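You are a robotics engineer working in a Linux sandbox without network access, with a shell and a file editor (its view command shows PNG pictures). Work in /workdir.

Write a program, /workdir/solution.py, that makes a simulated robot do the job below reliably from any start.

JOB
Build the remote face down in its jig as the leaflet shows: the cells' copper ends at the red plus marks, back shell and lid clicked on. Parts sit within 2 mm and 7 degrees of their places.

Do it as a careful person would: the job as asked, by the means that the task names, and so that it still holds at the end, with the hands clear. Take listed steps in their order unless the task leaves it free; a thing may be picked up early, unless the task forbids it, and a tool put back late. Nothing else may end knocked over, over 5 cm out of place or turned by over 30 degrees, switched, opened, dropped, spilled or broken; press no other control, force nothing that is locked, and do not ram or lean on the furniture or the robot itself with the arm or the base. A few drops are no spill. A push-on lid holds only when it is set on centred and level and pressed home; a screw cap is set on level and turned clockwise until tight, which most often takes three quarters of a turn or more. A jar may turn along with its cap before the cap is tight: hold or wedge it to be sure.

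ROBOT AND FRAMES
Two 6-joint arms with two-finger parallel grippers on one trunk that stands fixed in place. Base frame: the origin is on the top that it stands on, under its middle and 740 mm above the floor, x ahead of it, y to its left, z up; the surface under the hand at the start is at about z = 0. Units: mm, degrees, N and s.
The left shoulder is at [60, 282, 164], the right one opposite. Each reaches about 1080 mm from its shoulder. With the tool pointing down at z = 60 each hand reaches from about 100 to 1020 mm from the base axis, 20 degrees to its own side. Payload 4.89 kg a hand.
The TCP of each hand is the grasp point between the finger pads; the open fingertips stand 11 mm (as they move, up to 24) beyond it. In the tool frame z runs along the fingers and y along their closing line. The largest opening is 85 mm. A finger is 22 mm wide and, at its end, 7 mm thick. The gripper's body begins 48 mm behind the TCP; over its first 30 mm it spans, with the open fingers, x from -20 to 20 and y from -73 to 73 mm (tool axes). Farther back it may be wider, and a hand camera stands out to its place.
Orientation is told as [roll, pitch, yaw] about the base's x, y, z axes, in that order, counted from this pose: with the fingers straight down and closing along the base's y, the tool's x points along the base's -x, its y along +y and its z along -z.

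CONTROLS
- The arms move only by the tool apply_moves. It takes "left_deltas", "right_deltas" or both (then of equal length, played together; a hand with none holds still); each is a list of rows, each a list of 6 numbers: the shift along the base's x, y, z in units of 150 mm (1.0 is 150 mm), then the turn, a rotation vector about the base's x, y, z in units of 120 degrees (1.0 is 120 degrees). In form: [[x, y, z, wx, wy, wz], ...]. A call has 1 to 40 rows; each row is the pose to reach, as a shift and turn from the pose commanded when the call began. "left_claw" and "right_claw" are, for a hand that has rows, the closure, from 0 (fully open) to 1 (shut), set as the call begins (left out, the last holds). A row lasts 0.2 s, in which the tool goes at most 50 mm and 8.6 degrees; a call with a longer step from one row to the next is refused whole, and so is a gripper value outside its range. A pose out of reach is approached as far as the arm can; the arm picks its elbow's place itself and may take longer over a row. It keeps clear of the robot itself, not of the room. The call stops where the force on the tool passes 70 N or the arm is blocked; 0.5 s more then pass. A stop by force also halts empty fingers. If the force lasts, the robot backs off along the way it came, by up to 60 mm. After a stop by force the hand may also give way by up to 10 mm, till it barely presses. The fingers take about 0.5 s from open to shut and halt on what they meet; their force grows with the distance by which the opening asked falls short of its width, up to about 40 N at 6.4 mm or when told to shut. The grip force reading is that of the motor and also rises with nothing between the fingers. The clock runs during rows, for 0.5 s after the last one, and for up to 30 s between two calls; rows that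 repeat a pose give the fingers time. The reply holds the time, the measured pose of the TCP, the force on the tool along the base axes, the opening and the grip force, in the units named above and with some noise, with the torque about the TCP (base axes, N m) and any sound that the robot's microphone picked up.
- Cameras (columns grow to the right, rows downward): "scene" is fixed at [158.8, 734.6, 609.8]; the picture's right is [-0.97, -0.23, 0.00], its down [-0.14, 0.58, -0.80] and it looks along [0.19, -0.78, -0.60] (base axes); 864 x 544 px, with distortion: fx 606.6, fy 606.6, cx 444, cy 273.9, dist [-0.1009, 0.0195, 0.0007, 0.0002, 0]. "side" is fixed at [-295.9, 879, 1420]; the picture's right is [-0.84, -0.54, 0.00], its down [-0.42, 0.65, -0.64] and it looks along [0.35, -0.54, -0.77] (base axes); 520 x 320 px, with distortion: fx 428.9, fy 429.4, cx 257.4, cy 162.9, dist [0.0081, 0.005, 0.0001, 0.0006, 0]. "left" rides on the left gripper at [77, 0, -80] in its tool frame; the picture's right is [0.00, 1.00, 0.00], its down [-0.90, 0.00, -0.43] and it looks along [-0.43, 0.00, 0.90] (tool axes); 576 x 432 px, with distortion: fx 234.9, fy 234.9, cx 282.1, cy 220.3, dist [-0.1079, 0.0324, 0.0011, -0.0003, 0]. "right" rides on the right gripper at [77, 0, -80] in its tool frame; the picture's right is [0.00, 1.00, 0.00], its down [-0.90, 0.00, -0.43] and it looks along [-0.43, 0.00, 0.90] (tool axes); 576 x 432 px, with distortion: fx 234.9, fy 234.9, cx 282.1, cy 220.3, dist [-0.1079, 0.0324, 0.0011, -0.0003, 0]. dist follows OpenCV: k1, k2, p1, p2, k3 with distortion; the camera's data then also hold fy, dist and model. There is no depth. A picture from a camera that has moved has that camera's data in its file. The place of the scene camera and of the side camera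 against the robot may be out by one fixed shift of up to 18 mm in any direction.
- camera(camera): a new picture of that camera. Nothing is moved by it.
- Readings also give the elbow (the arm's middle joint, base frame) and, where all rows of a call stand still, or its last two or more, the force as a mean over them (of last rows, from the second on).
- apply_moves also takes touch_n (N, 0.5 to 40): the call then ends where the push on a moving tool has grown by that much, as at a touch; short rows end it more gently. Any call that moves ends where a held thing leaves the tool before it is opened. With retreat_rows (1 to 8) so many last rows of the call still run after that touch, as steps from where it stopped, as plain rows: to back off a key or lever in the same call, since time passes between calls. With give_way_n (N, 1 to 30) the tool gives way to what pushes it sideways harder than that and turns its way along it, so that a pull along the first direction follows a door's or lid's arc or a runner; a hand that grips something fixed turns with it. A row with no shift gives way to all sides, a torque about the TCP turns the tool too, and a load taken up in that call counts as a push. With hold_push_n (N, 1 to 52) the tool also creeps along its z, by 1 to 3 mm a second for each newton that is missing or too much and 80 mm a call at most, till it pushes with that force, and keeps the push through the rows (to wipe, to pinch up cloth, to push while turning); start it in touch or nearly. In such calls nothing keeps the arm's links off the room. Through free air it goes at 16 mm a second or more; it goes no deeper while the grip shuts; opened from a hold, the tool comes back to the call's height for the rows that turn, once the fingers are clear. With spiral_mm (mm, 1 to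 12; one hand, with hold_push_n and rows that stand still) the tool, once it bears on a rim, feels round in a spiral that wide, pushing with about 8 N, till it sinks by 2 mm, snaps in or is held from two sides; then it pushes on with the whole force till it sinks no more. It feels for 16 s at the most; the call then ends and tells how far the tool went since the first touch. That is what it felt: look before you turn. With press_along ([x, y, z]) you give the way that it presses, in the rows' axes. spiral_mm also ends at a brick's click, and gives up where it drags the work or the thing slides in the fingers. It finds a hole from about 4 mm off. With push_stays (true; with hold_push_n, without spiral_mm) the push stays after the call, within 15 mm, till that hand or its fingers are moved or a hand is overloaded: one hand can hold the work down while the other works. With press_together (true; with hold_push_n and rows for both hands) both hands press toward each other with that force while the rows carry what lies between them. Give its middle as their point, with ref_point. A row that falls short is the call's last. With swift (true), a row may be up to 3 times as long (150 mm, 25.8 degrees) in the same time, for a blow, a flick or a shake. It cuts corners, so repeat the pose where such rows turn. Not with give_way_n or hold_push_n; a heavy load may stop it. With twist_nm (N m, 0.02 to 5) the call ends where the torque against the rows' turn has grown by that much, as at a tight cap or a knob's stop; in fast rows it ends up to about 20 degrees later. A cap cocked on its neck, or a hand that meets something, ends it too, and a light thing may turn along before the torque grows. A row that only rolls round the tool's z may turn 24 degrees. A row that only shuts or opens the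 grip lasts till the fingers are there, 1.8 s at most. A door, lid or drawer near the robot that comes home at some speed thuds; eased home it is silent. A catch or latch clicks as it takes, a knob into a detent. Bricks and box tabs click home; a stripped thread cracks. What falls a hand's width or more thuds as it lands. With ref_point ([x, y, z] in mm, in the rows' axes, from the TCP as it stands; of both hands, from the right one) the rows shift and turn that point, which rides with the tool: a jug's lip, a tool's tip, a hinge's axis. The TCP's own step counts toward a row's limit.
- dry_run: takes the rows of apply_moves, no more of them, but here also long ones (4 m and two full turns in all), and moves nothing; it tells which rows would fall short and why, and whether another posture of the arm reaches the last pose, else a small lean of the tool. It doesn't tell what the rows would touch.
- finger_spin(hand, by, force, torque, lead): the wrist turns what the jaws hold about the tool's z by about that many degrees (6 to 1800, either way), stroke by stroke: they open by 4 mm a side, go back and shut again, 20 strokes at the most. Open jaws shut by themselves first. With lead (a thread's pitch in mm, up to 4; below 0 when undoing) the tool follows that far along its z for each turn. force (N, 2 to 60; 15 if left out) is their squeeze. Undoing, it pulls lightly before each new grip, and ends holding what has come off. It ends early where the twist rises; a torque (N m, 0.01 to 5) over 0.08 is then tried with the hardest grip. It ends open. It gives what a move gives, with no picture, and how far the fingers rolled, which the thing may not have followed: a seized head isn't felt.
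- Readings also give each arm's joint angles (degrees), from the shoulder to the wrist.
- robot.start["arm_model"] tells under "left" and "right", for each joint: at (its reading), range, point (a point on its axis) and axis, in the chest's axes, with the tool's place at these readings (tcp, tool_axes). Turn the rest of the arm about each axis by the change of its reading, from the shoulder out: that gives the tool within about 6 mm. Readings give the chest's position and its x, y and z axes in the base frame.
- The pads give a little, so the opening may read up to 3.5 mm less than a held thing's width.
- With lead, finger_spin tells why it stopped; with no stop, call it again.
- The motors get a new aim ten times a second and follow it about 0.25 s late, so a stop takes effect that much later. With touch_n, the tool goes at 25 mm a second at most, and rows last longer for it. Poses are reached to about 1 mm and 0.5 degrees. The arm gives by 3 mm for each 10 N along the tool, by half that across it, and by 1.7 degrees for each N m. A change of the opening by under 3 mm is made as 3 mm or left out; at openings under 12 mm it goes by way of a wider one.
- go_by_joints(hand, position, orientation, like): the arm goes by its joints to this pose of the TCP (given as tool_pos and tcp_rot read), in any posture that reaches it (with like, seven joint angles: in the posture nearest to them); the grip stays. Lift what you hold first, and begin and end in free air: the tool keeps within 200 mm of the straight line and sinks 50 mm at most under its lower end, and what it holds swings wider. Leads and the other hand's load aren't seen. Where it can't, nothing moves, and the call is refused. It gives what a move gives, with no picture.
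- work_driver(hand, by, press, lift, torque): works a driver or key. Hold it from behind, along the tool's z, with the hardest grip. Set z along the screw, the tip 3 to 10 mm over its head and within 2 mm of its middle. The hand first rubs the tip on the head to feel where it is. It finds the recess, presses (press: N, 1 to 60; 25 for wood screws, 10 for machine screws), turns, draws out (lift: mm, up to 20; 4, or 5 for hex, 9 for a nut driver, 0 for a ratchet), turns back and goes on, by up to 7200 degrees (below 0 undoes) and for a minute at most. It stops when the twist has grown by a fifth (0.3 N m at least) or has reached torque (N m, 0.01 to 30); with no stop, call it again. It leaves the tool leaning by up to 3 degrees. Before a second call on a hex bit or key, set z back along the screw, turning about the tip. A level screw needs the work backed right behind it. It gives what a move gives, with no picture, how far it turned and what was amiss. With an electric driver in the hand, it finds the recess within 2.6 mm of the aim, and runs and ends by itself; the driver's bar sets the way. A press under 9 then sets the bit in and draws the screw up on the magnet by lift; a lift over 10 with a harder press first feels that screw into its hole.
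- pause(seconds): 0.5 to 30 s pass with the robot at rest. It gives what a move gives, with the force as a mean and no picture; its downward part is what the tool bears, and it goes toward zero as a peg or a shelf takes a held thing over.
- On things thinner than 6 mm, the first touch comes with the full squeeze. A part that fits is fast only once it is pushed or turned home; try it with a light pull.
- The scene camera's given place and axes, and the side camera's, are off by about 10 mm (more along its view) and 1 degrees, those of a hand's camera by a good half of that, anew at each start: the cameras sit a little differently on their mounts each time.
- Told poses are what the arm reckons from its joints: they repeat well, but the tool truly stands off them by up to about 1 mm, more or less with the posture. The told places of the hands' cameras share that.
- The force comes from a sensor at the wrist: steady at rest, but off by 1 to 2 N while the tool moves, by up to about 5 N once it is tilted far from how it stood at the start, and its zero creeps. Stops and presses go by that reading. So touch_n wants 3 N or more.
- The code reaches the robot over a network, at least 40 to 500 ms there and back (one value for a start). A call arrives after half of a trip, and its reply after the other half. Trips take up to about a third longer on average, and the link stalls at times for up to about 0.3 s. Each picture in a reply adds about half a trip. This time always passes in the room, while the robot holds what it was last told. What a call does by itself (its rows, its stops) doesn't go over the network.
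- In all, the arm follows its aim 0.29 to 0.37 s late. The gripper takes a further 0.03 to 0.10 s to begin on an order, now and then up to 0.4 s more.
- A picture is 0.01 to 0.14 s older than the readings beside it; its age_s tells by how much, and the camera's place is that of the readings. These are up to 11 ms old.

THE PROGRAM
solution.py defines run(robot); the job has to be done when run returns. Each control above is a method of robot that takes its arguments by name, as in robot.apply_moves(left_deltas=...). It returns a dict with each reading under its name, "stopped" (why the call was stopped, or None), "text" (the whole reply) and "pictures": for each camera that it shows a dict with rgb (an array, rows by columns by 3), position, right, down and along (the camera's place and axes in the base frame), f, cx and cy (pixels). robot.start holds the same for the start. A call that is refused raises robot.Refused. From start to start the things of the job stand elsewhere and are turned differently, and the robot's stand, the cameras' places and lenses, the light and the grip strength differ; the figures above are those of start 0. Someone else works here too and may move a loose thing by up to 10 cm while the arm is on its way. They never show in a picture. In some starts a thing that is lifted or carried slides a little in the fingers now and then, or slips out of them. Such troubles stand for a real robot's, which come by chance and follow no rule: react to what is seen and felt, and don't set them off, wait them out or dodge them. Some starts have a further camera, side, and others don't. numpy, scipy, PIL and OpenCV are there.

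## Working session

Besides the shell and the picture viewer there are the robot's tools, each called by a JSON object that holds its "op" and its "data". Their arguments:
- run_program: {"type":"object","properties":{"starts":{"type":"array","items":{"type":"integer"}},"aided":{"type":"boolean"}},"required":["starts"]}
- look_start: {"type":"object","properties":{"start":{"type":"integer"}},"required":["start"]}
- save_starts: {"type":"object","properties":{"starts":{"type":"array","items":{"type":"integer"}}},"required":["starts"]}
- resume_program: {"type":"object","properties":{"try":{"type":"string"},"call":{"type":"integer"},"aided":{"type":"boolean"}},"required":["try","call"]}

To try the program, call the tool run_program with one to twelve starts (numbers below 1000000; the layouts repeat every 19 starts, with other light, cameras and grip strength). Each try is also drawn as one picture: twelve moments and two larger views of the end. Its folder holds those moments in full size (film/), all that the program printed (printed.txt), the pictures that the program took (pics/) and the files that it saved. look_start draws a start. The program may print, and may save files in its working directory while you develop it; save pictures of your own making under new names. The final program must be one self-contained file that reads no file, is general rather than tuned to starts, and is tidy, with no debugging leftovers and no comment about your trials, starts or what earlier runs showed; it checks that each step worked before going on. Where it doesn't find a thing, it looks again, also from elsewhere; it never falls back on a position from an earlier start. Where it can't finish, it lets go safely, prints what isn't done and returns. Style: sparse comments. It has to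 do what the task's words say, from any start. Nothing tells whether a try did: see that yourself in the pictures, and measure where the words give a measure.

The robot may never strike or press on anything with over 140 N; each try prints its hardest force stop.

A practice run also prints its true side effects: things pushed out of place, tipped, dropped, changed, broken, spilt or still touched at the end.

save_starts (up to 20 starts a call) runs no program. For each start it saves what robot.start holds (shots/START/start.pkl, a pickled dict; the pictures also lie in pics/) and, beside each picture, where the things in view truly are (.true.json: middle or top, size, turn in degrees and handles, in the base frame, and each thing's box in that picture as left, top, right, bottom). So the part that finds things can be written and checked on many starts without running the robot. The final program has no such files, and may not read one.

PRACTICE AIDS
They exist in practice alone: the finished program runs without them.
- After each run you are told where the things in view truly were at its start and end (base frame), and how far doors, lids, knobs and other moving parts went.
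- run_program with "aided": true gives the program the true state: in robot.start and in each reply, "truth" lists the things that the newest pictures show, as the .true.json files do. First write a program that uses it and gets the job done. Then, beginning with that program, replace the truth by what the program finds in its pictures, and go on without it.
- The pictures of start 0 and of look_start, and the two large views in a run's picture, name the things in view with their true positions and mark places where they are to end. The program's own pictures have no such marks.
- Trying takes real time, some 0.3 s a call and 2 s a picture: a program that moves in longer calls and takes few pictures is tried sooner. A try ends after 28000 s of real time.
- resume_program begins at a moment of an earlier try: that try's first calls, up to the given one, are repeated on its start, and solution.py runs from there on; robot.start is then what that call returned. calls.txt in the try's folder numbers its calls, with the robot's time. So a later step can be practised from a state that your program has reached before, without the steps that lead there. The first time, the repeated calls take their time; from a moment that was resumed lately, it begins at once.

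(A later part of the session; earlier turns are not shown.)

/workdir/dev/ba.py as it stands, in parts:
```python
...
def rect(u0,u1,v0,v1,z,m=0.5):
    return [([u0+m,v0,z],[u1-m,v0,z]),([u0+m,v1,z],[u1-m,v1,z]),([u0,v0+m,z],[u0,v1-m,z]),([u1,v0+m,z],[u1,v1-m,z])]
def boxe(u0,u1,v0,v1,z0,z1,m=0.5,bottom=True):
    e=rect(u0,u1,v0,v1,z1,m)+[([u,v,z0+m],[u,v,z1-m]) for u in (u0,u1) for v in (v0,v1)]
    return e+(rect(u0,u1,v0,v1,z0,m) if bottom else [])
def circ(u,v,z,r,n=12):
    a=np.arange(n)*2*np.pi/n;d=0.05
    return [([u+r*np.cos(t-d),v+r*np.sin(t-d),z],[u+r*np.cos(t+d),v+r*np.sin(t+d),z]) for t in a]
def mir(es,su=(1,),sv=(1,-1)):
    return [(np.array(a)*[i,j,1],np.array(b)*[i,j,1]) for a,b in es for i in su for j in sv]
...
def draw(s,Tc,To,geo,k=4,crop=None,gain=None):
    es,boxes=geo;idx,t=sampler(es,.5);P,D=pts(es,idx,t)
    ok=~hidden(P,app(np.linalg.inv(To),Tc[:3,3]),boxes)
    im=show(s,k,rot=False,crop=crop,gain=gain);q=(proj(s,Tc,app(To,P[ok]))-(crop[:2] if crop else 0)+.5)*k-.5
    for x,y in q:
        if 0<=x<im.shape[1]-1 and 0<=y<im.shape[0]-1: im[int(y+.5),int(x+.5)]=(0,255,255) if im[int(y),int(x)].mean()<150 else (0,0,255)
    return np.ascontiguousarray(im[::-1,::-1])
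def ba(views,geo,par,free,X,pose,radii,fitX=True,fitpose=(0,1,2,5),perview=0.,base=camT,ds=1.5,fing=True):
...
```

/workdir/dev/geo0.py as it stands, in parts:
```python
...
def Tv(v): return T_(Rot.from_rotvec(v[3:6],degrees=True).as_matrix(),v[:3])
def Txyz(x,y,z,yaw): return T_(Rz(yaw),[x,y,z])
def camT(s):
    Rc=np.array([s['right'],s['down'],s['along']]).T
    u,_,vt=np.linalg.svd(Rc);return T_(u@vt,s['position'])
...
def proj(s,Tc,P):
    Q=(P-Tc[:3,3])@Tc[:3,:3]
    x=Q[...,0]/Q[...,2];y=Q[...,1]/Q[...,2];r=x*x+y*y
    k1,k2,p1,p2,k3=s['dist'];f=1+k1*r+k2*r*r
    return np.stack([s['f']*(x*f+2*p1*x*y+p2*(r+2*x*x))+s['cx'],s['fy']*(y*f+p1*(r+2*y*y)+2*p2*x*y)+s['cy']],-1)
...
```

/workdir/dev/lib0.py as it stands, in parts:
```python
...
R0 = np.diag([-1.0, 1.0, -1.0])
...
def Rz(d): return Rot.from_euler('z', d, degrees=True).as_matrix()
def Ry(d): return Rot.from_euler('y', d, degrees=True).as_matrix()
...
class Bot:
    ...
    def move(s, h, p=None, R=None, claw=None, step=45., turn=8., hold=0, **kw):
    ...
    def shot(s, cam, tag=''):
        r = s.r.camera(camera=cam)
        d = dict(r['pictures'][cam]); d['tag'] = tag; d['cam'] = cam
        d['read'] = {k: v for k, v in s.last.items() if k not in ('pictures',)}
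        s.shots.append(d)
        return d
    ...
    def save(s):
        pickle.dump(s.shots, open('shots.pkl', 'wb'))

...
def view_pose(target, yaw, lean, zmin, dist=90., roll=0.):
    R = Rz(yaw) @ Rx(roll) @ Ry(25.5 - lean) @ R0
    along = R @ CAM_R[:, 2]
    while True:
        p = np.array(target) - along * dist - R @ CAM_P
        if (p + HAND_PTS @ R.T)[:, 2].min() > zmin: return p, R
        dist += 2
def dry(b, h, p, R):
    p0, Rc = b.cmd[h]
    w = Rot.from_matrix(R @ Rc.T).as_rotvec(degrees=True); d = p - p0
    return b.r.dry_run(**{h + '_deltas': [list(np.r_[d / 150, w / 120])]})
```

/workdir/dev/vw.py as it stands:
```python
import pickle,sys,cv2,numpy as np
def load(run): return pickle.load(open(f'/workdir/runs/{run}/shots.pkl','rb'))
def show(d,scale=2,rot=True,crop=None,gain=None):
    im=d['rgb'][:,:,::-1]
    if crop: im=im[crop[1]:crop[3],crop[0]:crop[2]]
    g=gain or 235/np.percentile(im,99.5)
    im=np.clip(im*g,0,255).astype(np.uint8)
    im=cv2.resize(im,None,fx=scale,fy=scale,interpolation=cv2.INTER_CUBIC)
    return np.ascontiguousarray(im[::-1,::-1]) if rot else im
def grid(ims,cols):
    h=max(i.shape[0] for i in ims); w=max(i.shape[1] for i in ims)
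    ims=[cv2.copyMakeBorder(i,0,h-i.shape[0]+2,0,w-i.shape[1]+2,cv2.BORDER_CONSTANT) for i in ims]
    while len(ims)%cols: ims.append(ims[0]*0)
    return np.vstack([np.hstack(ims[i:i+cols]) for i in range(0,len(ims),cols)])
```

View /workdir/tmp/a.png

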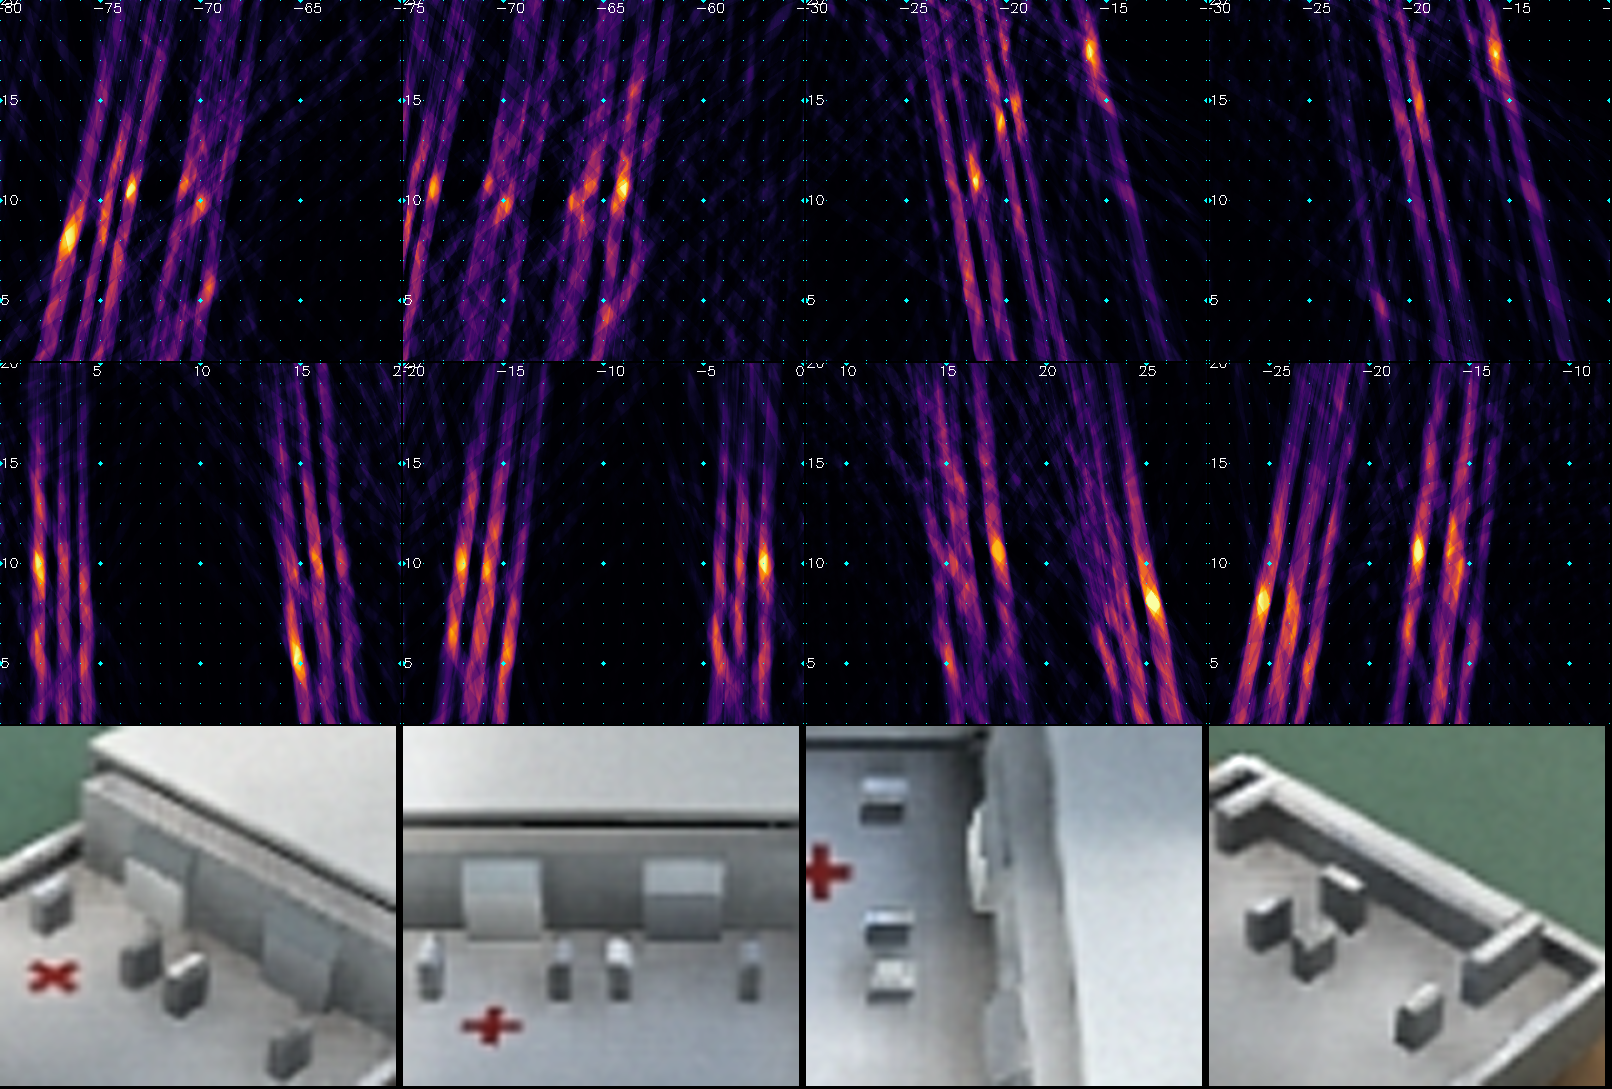

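```bash
cd /workdir/dev; cat > t4.py <<'EOF'
from ba import *
S=load('005_start0');_,XR,_,_=pickle.load(open('jig.pkl','rb'))
def sel(t): return [s for s in S if s['tag'].split()[0]==t]
G=lambda p:type('g',(),p)
ims=[]
def fit(V,geo,P0,X,J,rad=(8,6,5,4,3,2,2),fitX=False,fix=(),z=4,w=60,h=40,show_=(0,),fp=(0,1,2,5)):
    fr=[k for k in P0 if k not in fix]
    import io,contextlib
    with contextlib.redirect_stdout(io.StringIO()):
        par,X,J,_=ba(V,geo,P0,[],X,J,rad,fitX=fitX,fitpose=fp,ds=1)
        par,X,J,_=ba(V,geo,par,fr,X,J,rad[2:],fitX=fitX,fitpose=fp,ds=1)
    par,X,J,dv=ba(V,geo,par,fr,X,J,[2,1.5,1.5],fitX=fitX,fitpose=fp,perview=.1,ds=1)
    for i in show_:
        C=camT(V[i])@Tv(X)@Tv(dv[i]);q=proj(V[i],C,J[:3,3]).astype(int)
        ims.append(draw(V[i],C,J,geo(par),z,(max(0,q[0]-w),max(q[1]-h,0),q[0]+w,q[1]+h)))
    return par,X,J
def pcb(p):
    g=G(p);E=rect(-g.L,g.L,-g.W,g.W,0)+circ(g.h1,-g.v1,0,g.hr)+circ(g.h2,g.v2,0,g.hr)+circ(g.bu,0,g.bz,g.br,20)+rect(g.cu-g.cw,g.cu+g.cw,-g.cw,g.cw,g.cz)
    E+=mir(rect(g.gu-g.gw,g.gu+g.gw,g.gv-g.gw,g.gv+g.gw,0))
    return E,[[-g.L,g.L,-g.W,g.W,-1.6,0],[g.bu-5,g.bu+5,-5,5,0,g.bz]]
print('pcb');par,XL,J=fit(sel('pcb'),pcb,dict(L=66,W=20,h1=21.5,v1=13,h2=-62,v2=12,hr=1.8,bu=3,bz=8,br=6,cu=38,cw=5,cz=1.5,gu=-15,gv=9.5,gw=3.5),np.zeros(6),Txyz(344.4,281,18.6,-56),rad=(16,14,12,10,8,6,5,4,3,2),fitX=True,z=3,w=160,h=53,show_=(4,))
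pickle.dump(XL,open('XL.pkl','wb'))
def disp(p):
    g=G(p);return boxe(-g.L,g.L,-g.W,g.W,-g.t,0)+rect(g.s0,g.s1,-g.sw,g.sw,g.sz),[[-g.L,g.L,-g.W,g.W,-g.t,0]]
print('disp');fit(sel('disp'),disp,dict(L=18,W=17,t=3.5,s0=-16.5,s1=-12.5,sw=14,sz=.5),XL,Txyz(301,211,21,-56),show_=(4,))
def mat(p):
    g=G(p);E=rect(-g.L,g.L,-g.W,g.W,0,3)+rect(-g.L,g.L,-g.W,g.W,-g.t,3)
    for i in range(4):
        for j in range(3): E+=circ((i-1.5)*g.kp,(j-1)*g.kp,g.dz,g.r,8)
    return E,[[-g.L,g.L,-g.W,g.W,-g.t,0]]
print('mat');fit(sel('mat'),mat,dict(L=25,W=19,t=2.5,kp=12.5,dz=0,r=2),XL,Txyz(258,274,23.5,-56),show_=(3,))
def btn(p):
    g=G(p);return rect(-g.L,g.L,-g.W,g.W,0,2)+rect(-g.L,g.L,-g.W,g.W,-g.t,2)+circ(0,0,0,g.r),[[-g.L,g.L,-g.W,g.W,-g.t,0]]
print('btn');fit(sel('btn')+sel('mat'),btn,dict(L=6.5,W=14,t=3.5,r=2),XL,Txyz(221,328,25,-56),show_=(0,))
def win(p):
    g=G(p);E=rect(-g.a,g.m,-g.W,g.W,g.H)[:3]+rect(g.m,g.a,-g.w,g.w,g.H);del E[5]
    E+=mir([([g.m,g.w+.4,g.H],[g.m,g.W-.4,g.H])]);E+=[((a[0],a[1],0),(b[0],b[1],0)) for a,b in E]
    E+=mir([([u,v,.5],[u,v,g.H-.5]) for u,v in ((-g.a,g.W),(g.m,g.W),(g.a,g.w))])
    return E,[[-g.a,g.m,-g.W,g.W,0,g.H],[-g.a,g.a,-g.w,g.w,0,g.H]]
print('win');fit(sel('win'),win,dict(a=2.5,m=0,W=11,w=8,H=12),XL,Txyz(440,88,0,-94),show_=(9,),z=8,w=30,h=20)
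def plate(p):
    g=G(p);return boxe(-g.a,g.a,-g.W,g.W,0,g.H),[[-g.a,g.a,-g.W,g.W,0,g.H]]
print('plate');fit(sel('plate'),plate,dict(a=1.5,W=15,H=10.5),XR,Txyz(140,-91,.8,159),rad=(4,4,3,3,2,2),show_=(2,),z=8,w=30,h=20)
def lid(p):
    g=G(p);E=boxe(-g.L,g.L,-g.W,g.W,-g.t,0);del E[-1]
    for k in (-1,0,1): E+=rect(g.r+k*g.rp-.4,g.r+k*g.rp+.4,-g.rw,g.rw,0,.3)
    return E,[[-g.L,g.L,-g.W,g.W,-g.t,0]]
print('lid');fit(sel('lid'),lid,dict(L=30,W=25,t=9,r=20,rp=2.6,rw=9),XR,Txyz(420,-489,13.5,-166),show_=(0,3,7),z=3,w=80,h=53,fix=('r','rp','rw'))
cv2.imwrite('../tmp/a.png',np.vstack([cv2.copyMakeBorder(x,0,0,0,1930-x.shape[1],0) for x in (grid(ims[:1],1),grid(ims[1:5],4),grid(ims[5:],4))]))
EOF
python3 t4.py
```

```text
pcb
n 5981 med 0.181 X [ 1.35  1.7  -7.89 -0.36 -0.15  0.02] pose [343.38 280.09  18.13] [  0.    0.  -55.5]
{'L': 67.8, 'W': 20.25, 'h1': 21.81, 'v1': 13.16, 'h2': -62.93, 'v2': 12.2, 'hr': 1.83, 'bu': 3.06, 'bz': 8.1, 'br': 6.12, 'cu': 38.94, 'cw': 5.84, 'cz': 0.95, 'gu': -15.18, 'gv': 9.62, 'gw': 3.3}
disp
n 1509 med 0.142 X [ 1.35  1.7  -7.89 -0.36 -0.15  0.02] pose [300.29 210.6   21.74] [  0.     0.   -55.49]
{'L': 18.28, 'W': 17.3, 't': 4.34, 's0': -18.3, 's1': -12.96, 'sw': 14.27, 'sz': 0.03}
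mat
n 1186 med 0.124 X [ 1.35  1.7  -7.89 -0.36 -0.15  0.02] pose [256.65 273.99  23.14] [  0.     0.   -55.58]
{'L': 25.24, 'W': 19.14, 't': 3.32, 'kp': 12.65, 'dz': 0.36, 'r': 1.77}
btn
n 537 med 0.148 X [ 1.35  1.7  -7.89 -0.36 -0.15  0.02] pose [219.89 327.57  25.6 ] [  0.     0.   -55.59]
{'L': 6.38, 'W': 13.82, 't': 0.06, 'r': 1.78}
win
n 957 med 0.219 X [ 1.35  1.7  -7.89 -0.36 -0.15  0.02] pose [439.21  87.14   0.32] [  0.     0.   -93.53]
{'a': 2.24, 'm': 0.14, 'W': 11.04, 'w': 8.15, 'H': 11.18}
plate
n 1109 med 0.185 X [-5.42  2.28 12.41  0.01 -0.81 -0.13] pose [140.38 -91.02   0.44] [  0.     0.   159.06]
{'a': 0.73, 'W': 15.05, 'H': 10.79}
lid
n 3080 med 0.168 X [-5.42  2.28 12.41  0.01 -0.81 -0.13] pose [ 420.01 -488.96   13.21] [   0.      0.   -165.71]
{'L': 29.97, 'W': 25.14, 't': 9.54}
```

View /workdir/tmp/a.png

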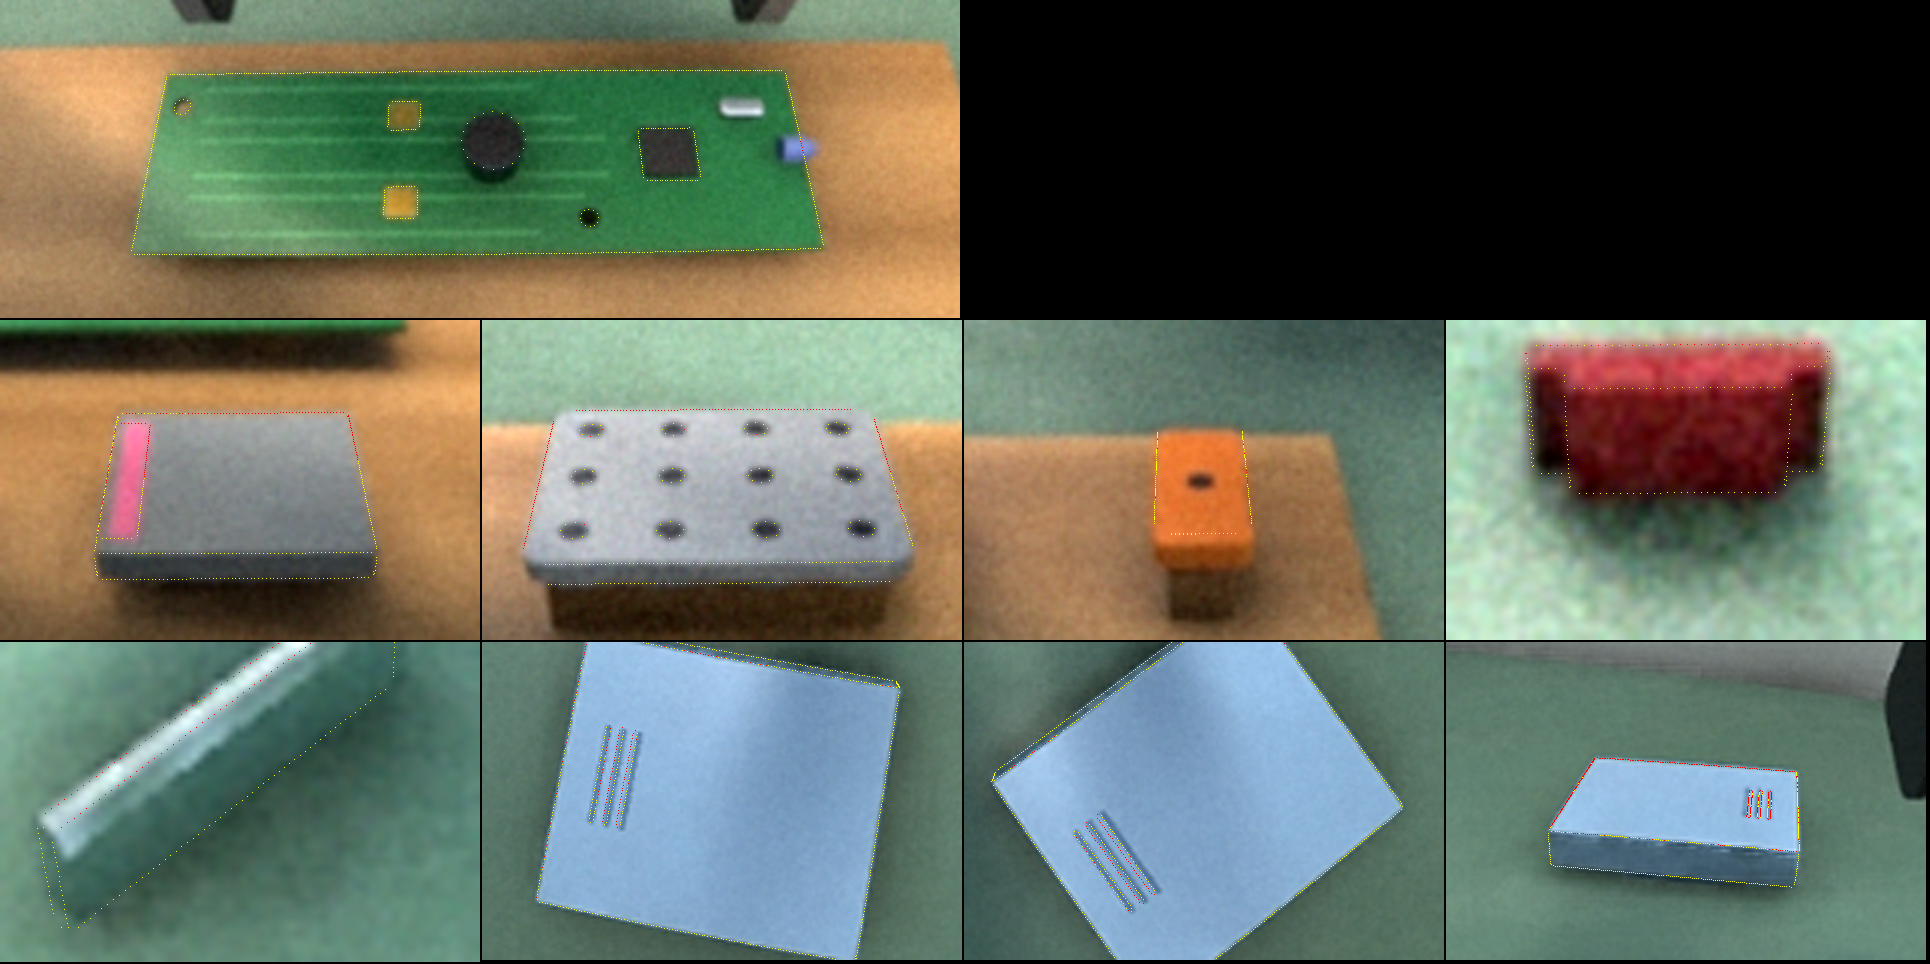

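```bash
cd /workdir
cat > dev/e3.py <<'EOF'
def run(robot):
    b = Bot(robot)
    b.move('right', [420, -200, 340]); b.move('left', [400, 450, 330])
    b.move('right', [400, -140, 60], hold=2)
    for c in (0, .2, .4, .55, .7, .8, .85, .9, .95, 1):
        r = b.move('right', [400, -140, 40], claw=c, hold=4)
        w = r['right_gripper_width']; f = r['right_finger_force']
        b.shot('right', f'claw {c}')
        if c in (0, .4, .7, .85, 1):
            r = b.move('right', [400, -140, 0], step=2, touch_n=4)
            z1 = r['right_tool_pos'][2]; f1 = r['right_ft_force']
            r = robot.pause(seconds=.5)
            print(c, w, f, 'touch z', z1, f1, r['right_tool_pos'], r['right_ft_force'])
        else: print(c, w, f)
    b.move('right', [400, -80, 50], hold=2)
    b.move('left', [400, 200, 200])
    for c in (0, .6, 1):
        b.move('right', claw=c, hold=4)
        p, R = view_pose([400, -80, 45], -90, 60, 30, dist=190)
        b.move('left', p, R, hold=3); b.shot('left', f'side {c}')
    b.move('left', [400, 200, 200]); b.move('right', R=Rz(90) @ R0)
    for c in (0, .6, 1):
        b.move('right', claw=c, hold=4)
        p, R = view_pose([400, -80, 45], -90, 65, 30, dist=190)
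        b.move('left', p, R, hold=3); b.shot('left', f'front {c}')
    b.move('left', [400, 300, 300], R0); b.move('right', [350, -300, 300], R0, claw=0)
    for th in (45,):
        p = np.array([60, 420, 560]) + Rz(-th) @ [260, -127, 0]
        print(dry(b, 'left', p, Rz(-th) @ R0)['text']); print(b.move('left', p, Rz(-th) @ R0)['left_joint angles'])
    b.shot('scene'); b.shot('left')
    b.move('right', [350, 0, 100])
    for t in ([186, 390, 45], [139, 306, 26], [164, 257, 45], [274, 436, 45], [438, 353, 26]):
        print(t, [y for y in (-90, -45, 0, 45, 90, 135, 179) if 'every row' in dry(b, 'right', np.array(t, float), Rz(y) @ R0)['text']])
    b.move('right', [330, -330, 100])
    for rr in (160, 170, 180, 195, 210):
        t = np.array([60, -420, 45]) + Rz(20) @ [rr, 0, 0]
        print(rr, [y for y in (-90, -45, 0, 45, 90, 135, 179) if 'every row' in dry(b, 'right', t, Rz(y) @ R0)['text']])
    b.save()
EOF
cat dev/lib0.py dev/e3.py > solution.py
```

```text
(no output)
```

{"op": "run_program", "data": {"starts": [0]}}

```text
start 0: the program ran to its end; ended at 123 s after 133 calls; force stops 0; side effects: none; picture: runs/006_start0/film.png
truly, at the start (base frame, mm): display middle [301.0, 211.0, 19.0], turned -56.0 degrees; key mat middle [258.0, 274.0, 20.0], turned -56.0 degrees; orange power button middle [221.0, 328.0, 21.0], turned -56.0 degrees; red window middle [440.0, 88.0, 6.0], turned -94.0 degrees; circuit board middle [345.0, 280.0, 22.0], turned -56.0 degrees; contact plate middle [140.0, -91.0, 5.0], turned 159.0 degrees; small black cell middle [216.0, -332.0, 19.0], turned -83.0 degrees; small black cell middle [226.0, -416.0, 19.0], turned -83.0 degrees; back shell middle [288.0, -298.0, 19.0], turned -83.0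 degrees; battery lid middle [409.0, -425.0, 6.0], turned -156.0 degrees; leaflet middle [613.0, -26.0, 133.0], turned -86.0 degrees; left parts board middle [306.0, 265.0, 9.0], turned -56.0 degrees
truly, at the end (base frame, mm): display middle [301.0, 211.0, 19.0], turned -56.0 degrees; key mat middle [258.0, 274.0, 20.0], turned -56.0 degrees; orange power button middle [221.0, 328.0, 21.0], turned -56.0 degrees; red window middle [440.0, 88.0, 6.0], turned -94.0 degrees; circuit board middle [345.0, 280.0, 22.0], turned -56.0 degrees; contact plate middle [140.0, -91.0, 5.0], turned 159.0 degrees; small black cell middle [216.0, -332.0, 19.0], turned -83.0 degrees; small black cell middle [226.0, -416.0, 19.0], turned -83.0 degrees; back shell middle [288.0, -298.0, 19.0], turned -83.0 degrees; battery lid middle [409.0, -425.0, 6.0], turned -156.0 degrees; right parts board middle [254.0, -348.0, 14.0], turned -83.0 degrees; front shell middle [278.0, -45.0, 14.0], turned -90.0 degrees; leaflet middle [613.0, -26.0, 133.0], turned -86.0 degrees
STOP stopped in row 17 (right hand): the force on the tool changed by as much as was asked; the commanded pose now lies on the row's line, as far along as the tool got
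0 85.2 0.0 touch z 11.5 [0.5, 0.3, 1.4] [400.1, -140.0, 11.5] [0.2, 0.1, 0.5]
0.2 68.5 0.1
STOP stopped in row 12 (right hand): the force on the tool changed by as much as was asked; the commanded pose now lies on the row's line, as far along as the tool got
0.4 51.2 0.1 touch z 21.2 [0.1, -0.2, 1.1] [400.6, -139.7, 21.3] [0.0, 0.0, 0.2]
0.55 38.5 0.0
STOP stopped in row 10 (right hand): the force on the tool changed by as much as was asked; the commanded pose now lies on the row's line, as far along as the tool got
0.7 25.2 0.1 touch z 24.5 [0.6, -0.1, 0.6] [399.9, -140.3, 24.5] [0.6, -0.1, 0.7]
0.8 17.2 0.0
STOP stopped in row 10 (right hand): the force on the tool changed by as much as was asked; the commanded pose now lies on the row's line, as far along as the tool got
0.85 12.5 0.0 touch z 24.7 [0.2, -0.2, 1.0] [400.2, -140.0, 24.7] [0.3, -0.2, 0.8]
0.9 8.8 0.1
0.95 4.8 0.0
STOP stopped in row 10 (right hand): the force on the tool changed by as much as was asked; the commanded pose now lies on the row's line, as far along as the tool got
1 0.0 32.2 touch z 24.2 [0.4, 0.4, 0.6] [399.7, -140.1, 24.2] [-0.3, 0.8, 0.4]
every row is in reach
[43.5, -21.1, 0.0, 73.1, 52.2, 89.9, -1.4]
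[186, 390, 45] []
[139, 306, 26] [90, 135]
[164, 257, 45] [-90, -45, 0, 45, 90, 135, 179]
[274, 436, 45] [-90, -45, 0, 45, 90, 135, 179]
[438, 353, 26] [-90, -45, 0, 45, 90, 135, 179]
160 []
170 []
180 []
195 []
210 []
```

```bash
cd /workdir/dev; python3 -c "
from vw import *
S=load('006_start0')
a=[show(S[i],2.4,crop=(190,100,380,290),gain=2.5) for i in (10,11,12,13,14,15)]
b=[show(S[i],.8,gain=3) for i in (0,4,7)]+[show(S[16],.53,rot=False)]
cv2.imwrite('../tmp/a.png',grid(a[:3]+b[:1]+a[3:]+b[2:3],4))
cv2.imwrite('../tmp/b.png',cv2.resize(cv2.imread('../runs/006_start0/film.png'),None,fx=.6,fy=.6,interpolation=cv2.INTER_AREA))
"
```

```text
(no output)
```

View /workdir/tmp/a.png

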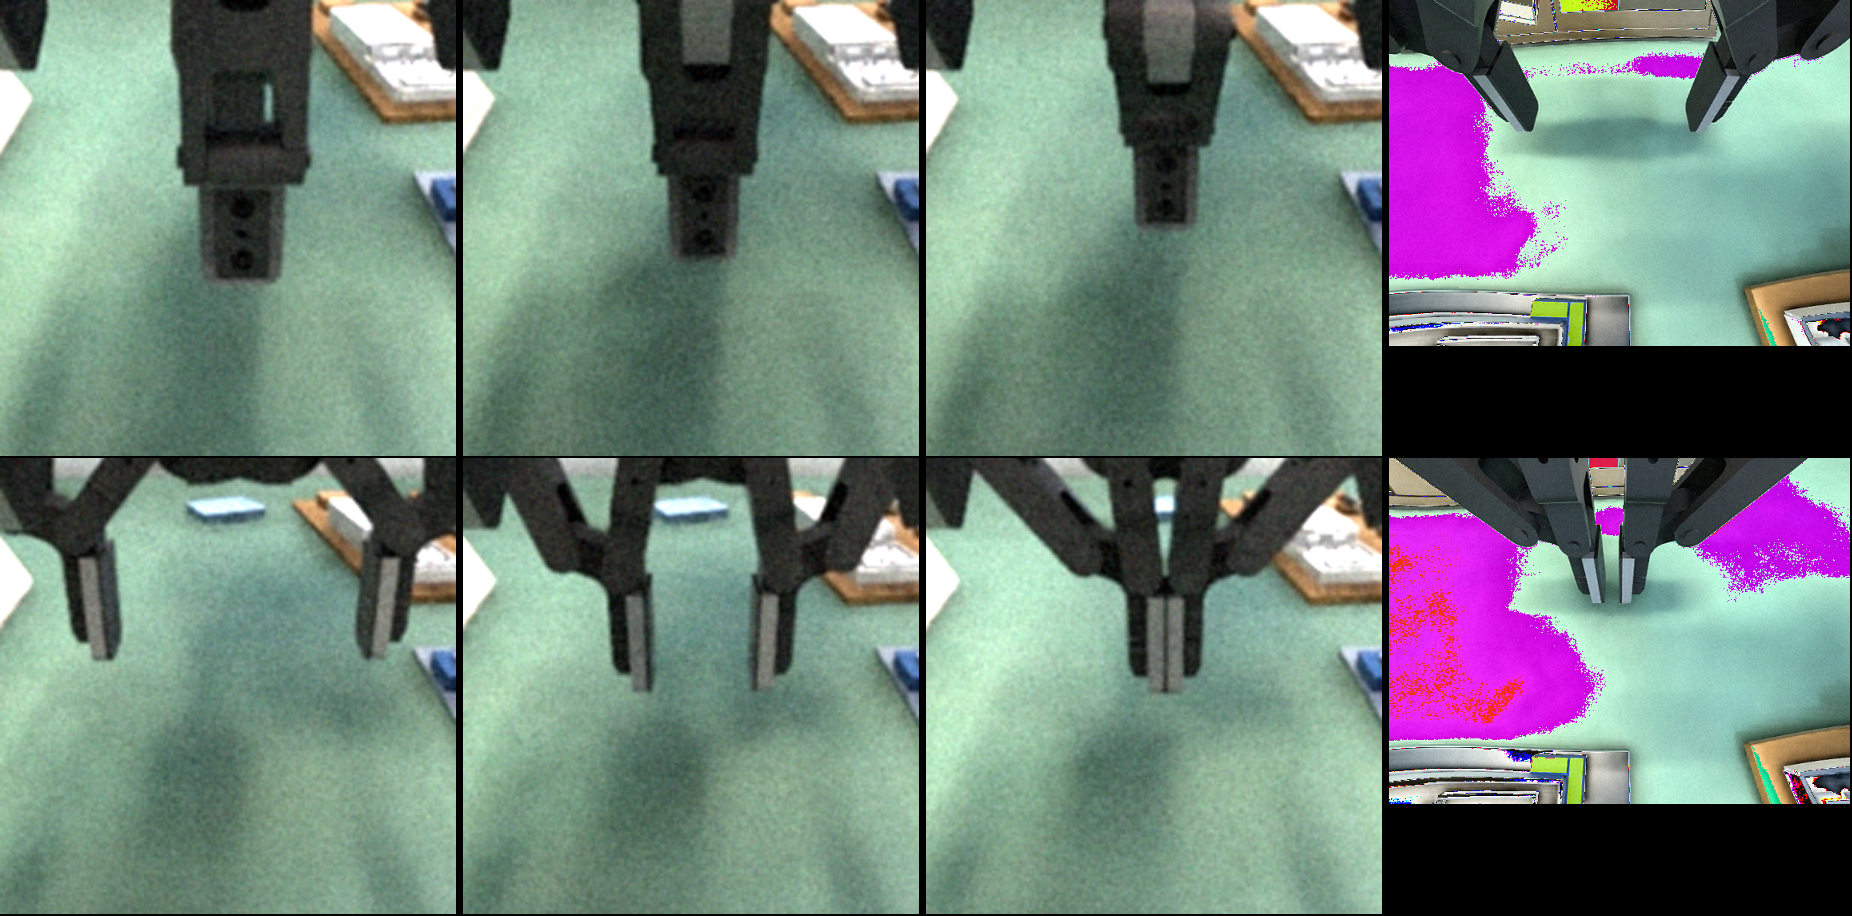

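View /workdir/tmp/b.png

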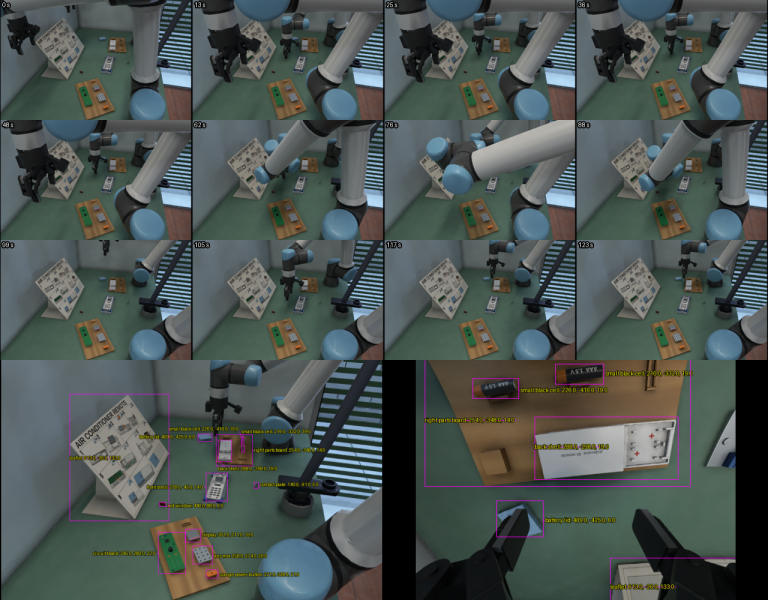

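```bash
cd /workdir; sed -i 's/im=np.clip(im\*g,0,255)/im=np.clip(im*float(g),0,255)/' dev/vw.py; cat > dev/e4.py <<'EOF'
import re
def scan(b, h, pts, R):
    p0, Rc = b.cmd[h]
    w = Rot.from_matrix(R @ Rc.T).as_rotvec(degrees=True)
    rows = [list(np.r_[np.zeros(3), w / 120])] + [list(np.r_[(np.array(p) - p0) / 150, w / 120]) for p in pts]
    t = b.r.dry_run(**{h + '_deltas': rows})['text']
    m = re.search(r'row (\d+): ([^;]*);', t)
    return (None, '') if not m else (int(m.group(1)) - 2, m.group(2)[-12:])
def run(robot):
    b = Bot(robot)
    b.move('right', [420, -200, 340]); b.move('left', [400, 450, 330])
    b.move('right', [380, -330, 120])
    rs = np.arange(280, 110, -5)
    for claw in (0, .8):
        b.move('right', claw=claw, hold=3)
        for phi in ((0, 40) if claw else (0,)):
            out = []
            for y in (-135, -90, -45, 0, 45, 90, 135, 179):
                i, why = scan(b, 'right', [np.array([60, -420, 40]) + Rz(phi) @ [r, 0, 0] for r in rs], Rz(y) @ R0)
                out.append((y, None if i is None else int(rs[i]), why))
            print('own', claw, phi, out)
    for tilt in (15, 30):
        out = []
        for y in (-90, 0, 90, 179):
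            i, why = scan(b, 'right', [np.array([60, -420, 40]) + Rz(0) @ [r, 0, 0] for r in rs], Ry(tilt) @ Rz(y) @ R0)
            out.append((y, None if i is None else int(rs[i]), why))
        print('own tilt', tilt, out)
    b.move('right', [400, -200, 120])
    for th, f, z in ((45, 260, 560), (75, 220, 600), (0, 220, 640), (-60, 300, 500)):
        p = np.array([60, 420, z]) + Rz(-th) @ [f, -127, 0]
        print(th, dry(b, 'left', p, Rz(-th) @ R0)['text'][:100], b.move('left', p, Rz(-th) @ R0)['left_joint angles'])
        for phi in (-13, -50):
            out = []
            for y in (-90, -45, 0, 45, 90, 135, 179):
                i, why = scan(b, 'right', [np.array([60, 420, 45]) + Rz(phi) @ [r, 0, 0] for r in rs], Rz(y) @ R0)
                out.append((y, None if i is None else int(rs[i]), why[-4:]))
            print('  other', phi, out)
EOF
cat dev/lib0.py dev/e4.py > solution.py
```

```text
(no output)
```

{"op": "run_program", "data": {"starts": [0]}}

```text
start 0: the program ran to its end; ended at 44 s after 102 calls; force stops 0; side effects: none; picture: runs/007_start0/film.png
truly, at the start (base frame, mm): display middle [301.0, 211.0, 19.0], turned -56.0 degrees; key mat middle [258.0, 274.0, 20.0], turned -56.0 degrees; orange power button middle [221.0, 328.0, 21.0], turned -56.0 degrees; red window middle [440.0, 88.0, 6.0], turned -94.0 degrees; circuit board middle [345.0, 280.0, 22.0], turned -56.0 degrees; contact plate middle [140.0, -91.0, 5.0], turned 159.0 degrees; small black cell middle [216.0, -332.0, 19.0], turned -83.0 degrees; small black cell middle [226.0, -416.0, 19.0], turned -83.0 degrees; back shell middle [288.0, -298.0, 19.0], turned -83.0 degrees; battery lid middle [409.0, -425.0, 6.0], turned -156.0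 degrees; leaflet middle [613.0, -26.0, 133.0], turned -86.0 degrees; left parts board middle [306.0, 265.0, 9.0], turned -56.0 degrees
truly, at the end (base frame, mm): display middle [301.0, 211.0, 19.0], turned -56.0 degrees; key mat middle [258.0, 274.0, 20.0], turned -56.0 degrees; orange power button middle [221.0, 328.0, 21.0], turned -56.0 degrees; red window middle [440.0, 88.0, 6.0], turned -94.0 degrees; circuit board middle [345.0, 280.0, 22.0], turned -56.0 degrees; small black cell middle [216.0, -332.0, 19.0], turned -83.0 degrees; back shell middle [288.0, -298.0, 19.0], turned -83.0 degrees; battery lid middle [409.0, -425.0, 6.0], turned -156.0 degrees; front shell middle [278.0, -45.0, 14.0], turned -90.0 degrees; right parts board middle [254.0, -348.0, 14.0], turned -83.0 degrees; leaflet middle [613.0, -26.0, 133.0], turned -86.0 degrees
own 0 0 [(-135, 235, "robot's body"), (-90, 235, "robot's body"), (-45, 235, "robot's body"), (0, 235, "robot's body"), (45, 235, "robot's body"), (90, 235, "robot's body"), (135, 235, "robot's body"), (179, 115, 'he shoulder)')]
own 0.8 0 [(-135, 235, "robot's body"), (-90, 235, "robot's body"), (-45, 235, "robot's body"), (0, 235, "robot's body"), (45, 235, "robot's body"), (90, 235, "robot's body"), (135, 235, "robot's body"), (179, 115, 'he shoulder)')]
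own 0.8 40 [(-135, 235, "robot's body"), (-90, 235, "robot's body"), (-45, 235, "robot's body"), (0, 235, "robot's body"), (45, 235, "robot's body"), (90, 235, "robot's body"), (135, 235, "robot's body"), (179, 115, 'he shoulder)')]
own tilt 15 [(-90, 155, "robot's body"), (0, 155, "robot's body"), (90, 155, "robot's body"), (179, 115, 'he shoulder)')]
own tilt 30 [(-90, 125, "robot's body"), (0, 120, "robot's body"), (90, 125, "robot's body"), (179, 115, 'he shoulder)')]
45 every row is in reach [43.7, -21.0, 0.0, 72.9, 51.8, 90.1, -1.2]
  other -13 [(-90, 135, 'body'), (-45, 150, ' arm'), (0, 175, ' arm'), (45, 135, 'body'), (90, 135, 'body'), (135, 130, ' arm'), (179, 130, ' arm')]
  other -50 [(-90, 140, ' arm'), (-45, 175, ' arm'), (0, 135, ' arm'), (45, 140, 'body'), (90, 130, ' arm'), (135, 135, ' arm'), (179, 135, 'body')]
75 every row is in reach [73.7, -21.6, 0.0, 65.4, 44.0, 90.4, -1.0]
  other -13 [(-90, 135, 'body'), (-45, 150, ' arm'), (0, 170, ' arm'), (45, 135, 'body'), (90, 135, 'body'), (135, 125, ' arm'), (179, 130, ' arm')]
  other -50 [(-90, 135, ' arm'), (-45, 175, ' arm'), (0, 135, 'body'), (45, 140, 'body'), (90, 130, 'body'), (135, 130, ' arm'), (179, 135, 'body')]
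0 every row is in reach [-2.2, -16.8, 0.0, 54.2, 37.3, 89.7, -2.2]
  other -13 [(-90, 135, 'body'), (-45, 155, ' arm'), (0, 175, ' arm'), (45, 155, ' arm'), (90, 135, 'body'), (135, 130, ' arm'), (179, 135, ' arm')]
  other -50 [(-90, 215, ' arm'), (-45, 255, ' arm'), (0, 255, ' arm'), (45, 200, ' arm'), (90, 215, ' arm'), (135, 215, ' arm'), (179, 215, ' arm')]
-60 every row is in reach [-61.7, -20.7, 0.0, 83.2, 62.2, 89.7, -1.5]
  other -13 [(-90, 260, ' arm'), (-45, 280, ' arm'), (0, 280, ' arm'), (45, 260, ' arm'), (90, 260, ' arm'), (135, 250, ' arm'), (179, 260, ' arm')]
  other -50 [(-90, 280, ' arm'), (-45, 280, ' arm'), (0, 250, ' arm'), (45, 250, ' arm'), (90, 255, ' arm'), (135, 255, ' arm'), (179, 250, ' arm')]
```

```bash
cd /workdir; cat runs/007*/printed.txt | head -c 1800
```

```text
own 0 0 [(-135, 235, "robot's body"), (-90, 235, "robot's body"), (-45, 235, "robot's body"), (0, 235, "robot's body"), (45, 235, "robot's body"), (90, 235, "robot's body"), (135, 235, "robot's body"), (179, 115, 'he shoulder)')]
own 0.8 0 [(-135, 235, "robot's body"), (-90, 235, "robot's body"), (-45, 235, "robot's body"), (0, 235, "robot's body"), (45, 235, "robot's body"), (90, 235, "robot's body"), (135, 235, "robot's body"), (179, 115, 'he shoulder)')]
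own 0.8 40 [(-135, 235, "robot's body"), (-90, 235, "robot's body"), (-45, 235, "robot's body"), (0, 235, "robot's body"), (45, 235, "robot's body"), (90, 235, "robot's body"), (135, 235, "robot's body"), (179, 115, 'he shoulder)')]
own tilt 15 [(-90, 155, "robot's body"), (0, 155, "robot's body"), (90, 155, "robot's body"), (179, 115, 'he shoulder)')]
own tilt 30 [(-90, 125, "robot's body"), (0, 120, "robot's body"), (90, 125, "robot's body"), (179, 115, 'he shoulder)')]
45 every row is in reach [43.7, -21.0, 0.0, 72.9, 51.8, 90.1, -1.2]
  other -13 [(-90, 135, 'body'), (-45, 150, ' arm'), (0, 175, ' arm'), (45, 135, 'body'), (90, 135, 'body'), (135, 130, ' arm'), (179, 130, ' arm')]
  other -50 [(-90, 140, ' arm'), (-45, 175, ' arm'), (0, 135, ' arm'), (45, 140, 'body'), (90, 130, ' arm'), (135, 135, ' arm'), (179, 135, 'body')]
75 every row is in reach [73.7, -21.6, 0.0, 65.4, 44.0, 90.4, -1.0]
  other -13 [(-90, 135, 'body'), (-45, 150, ' arm'), (0, 170, ' arm'), (45, 135, 'body'), (90, 135, 'body'), (135, 125, ' arm'), (179, 130, ' arm')]
  other -50 [(-90, 135, ' arm'), (-45, 175, ' arm'), (0, 135, 'body'), (45, 140, 'body'), (90, 130, 'body'), (135, 130, ' arm'), (179, 135, 'body')]
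0 every row is in reach [-2.2, -16.8, 0.0, 54.2, 37.3, 89.7, -2.2]
  other -13 [(-90, 135, 'body'), (-45, 155, ' arm'), (0, 175, 
```

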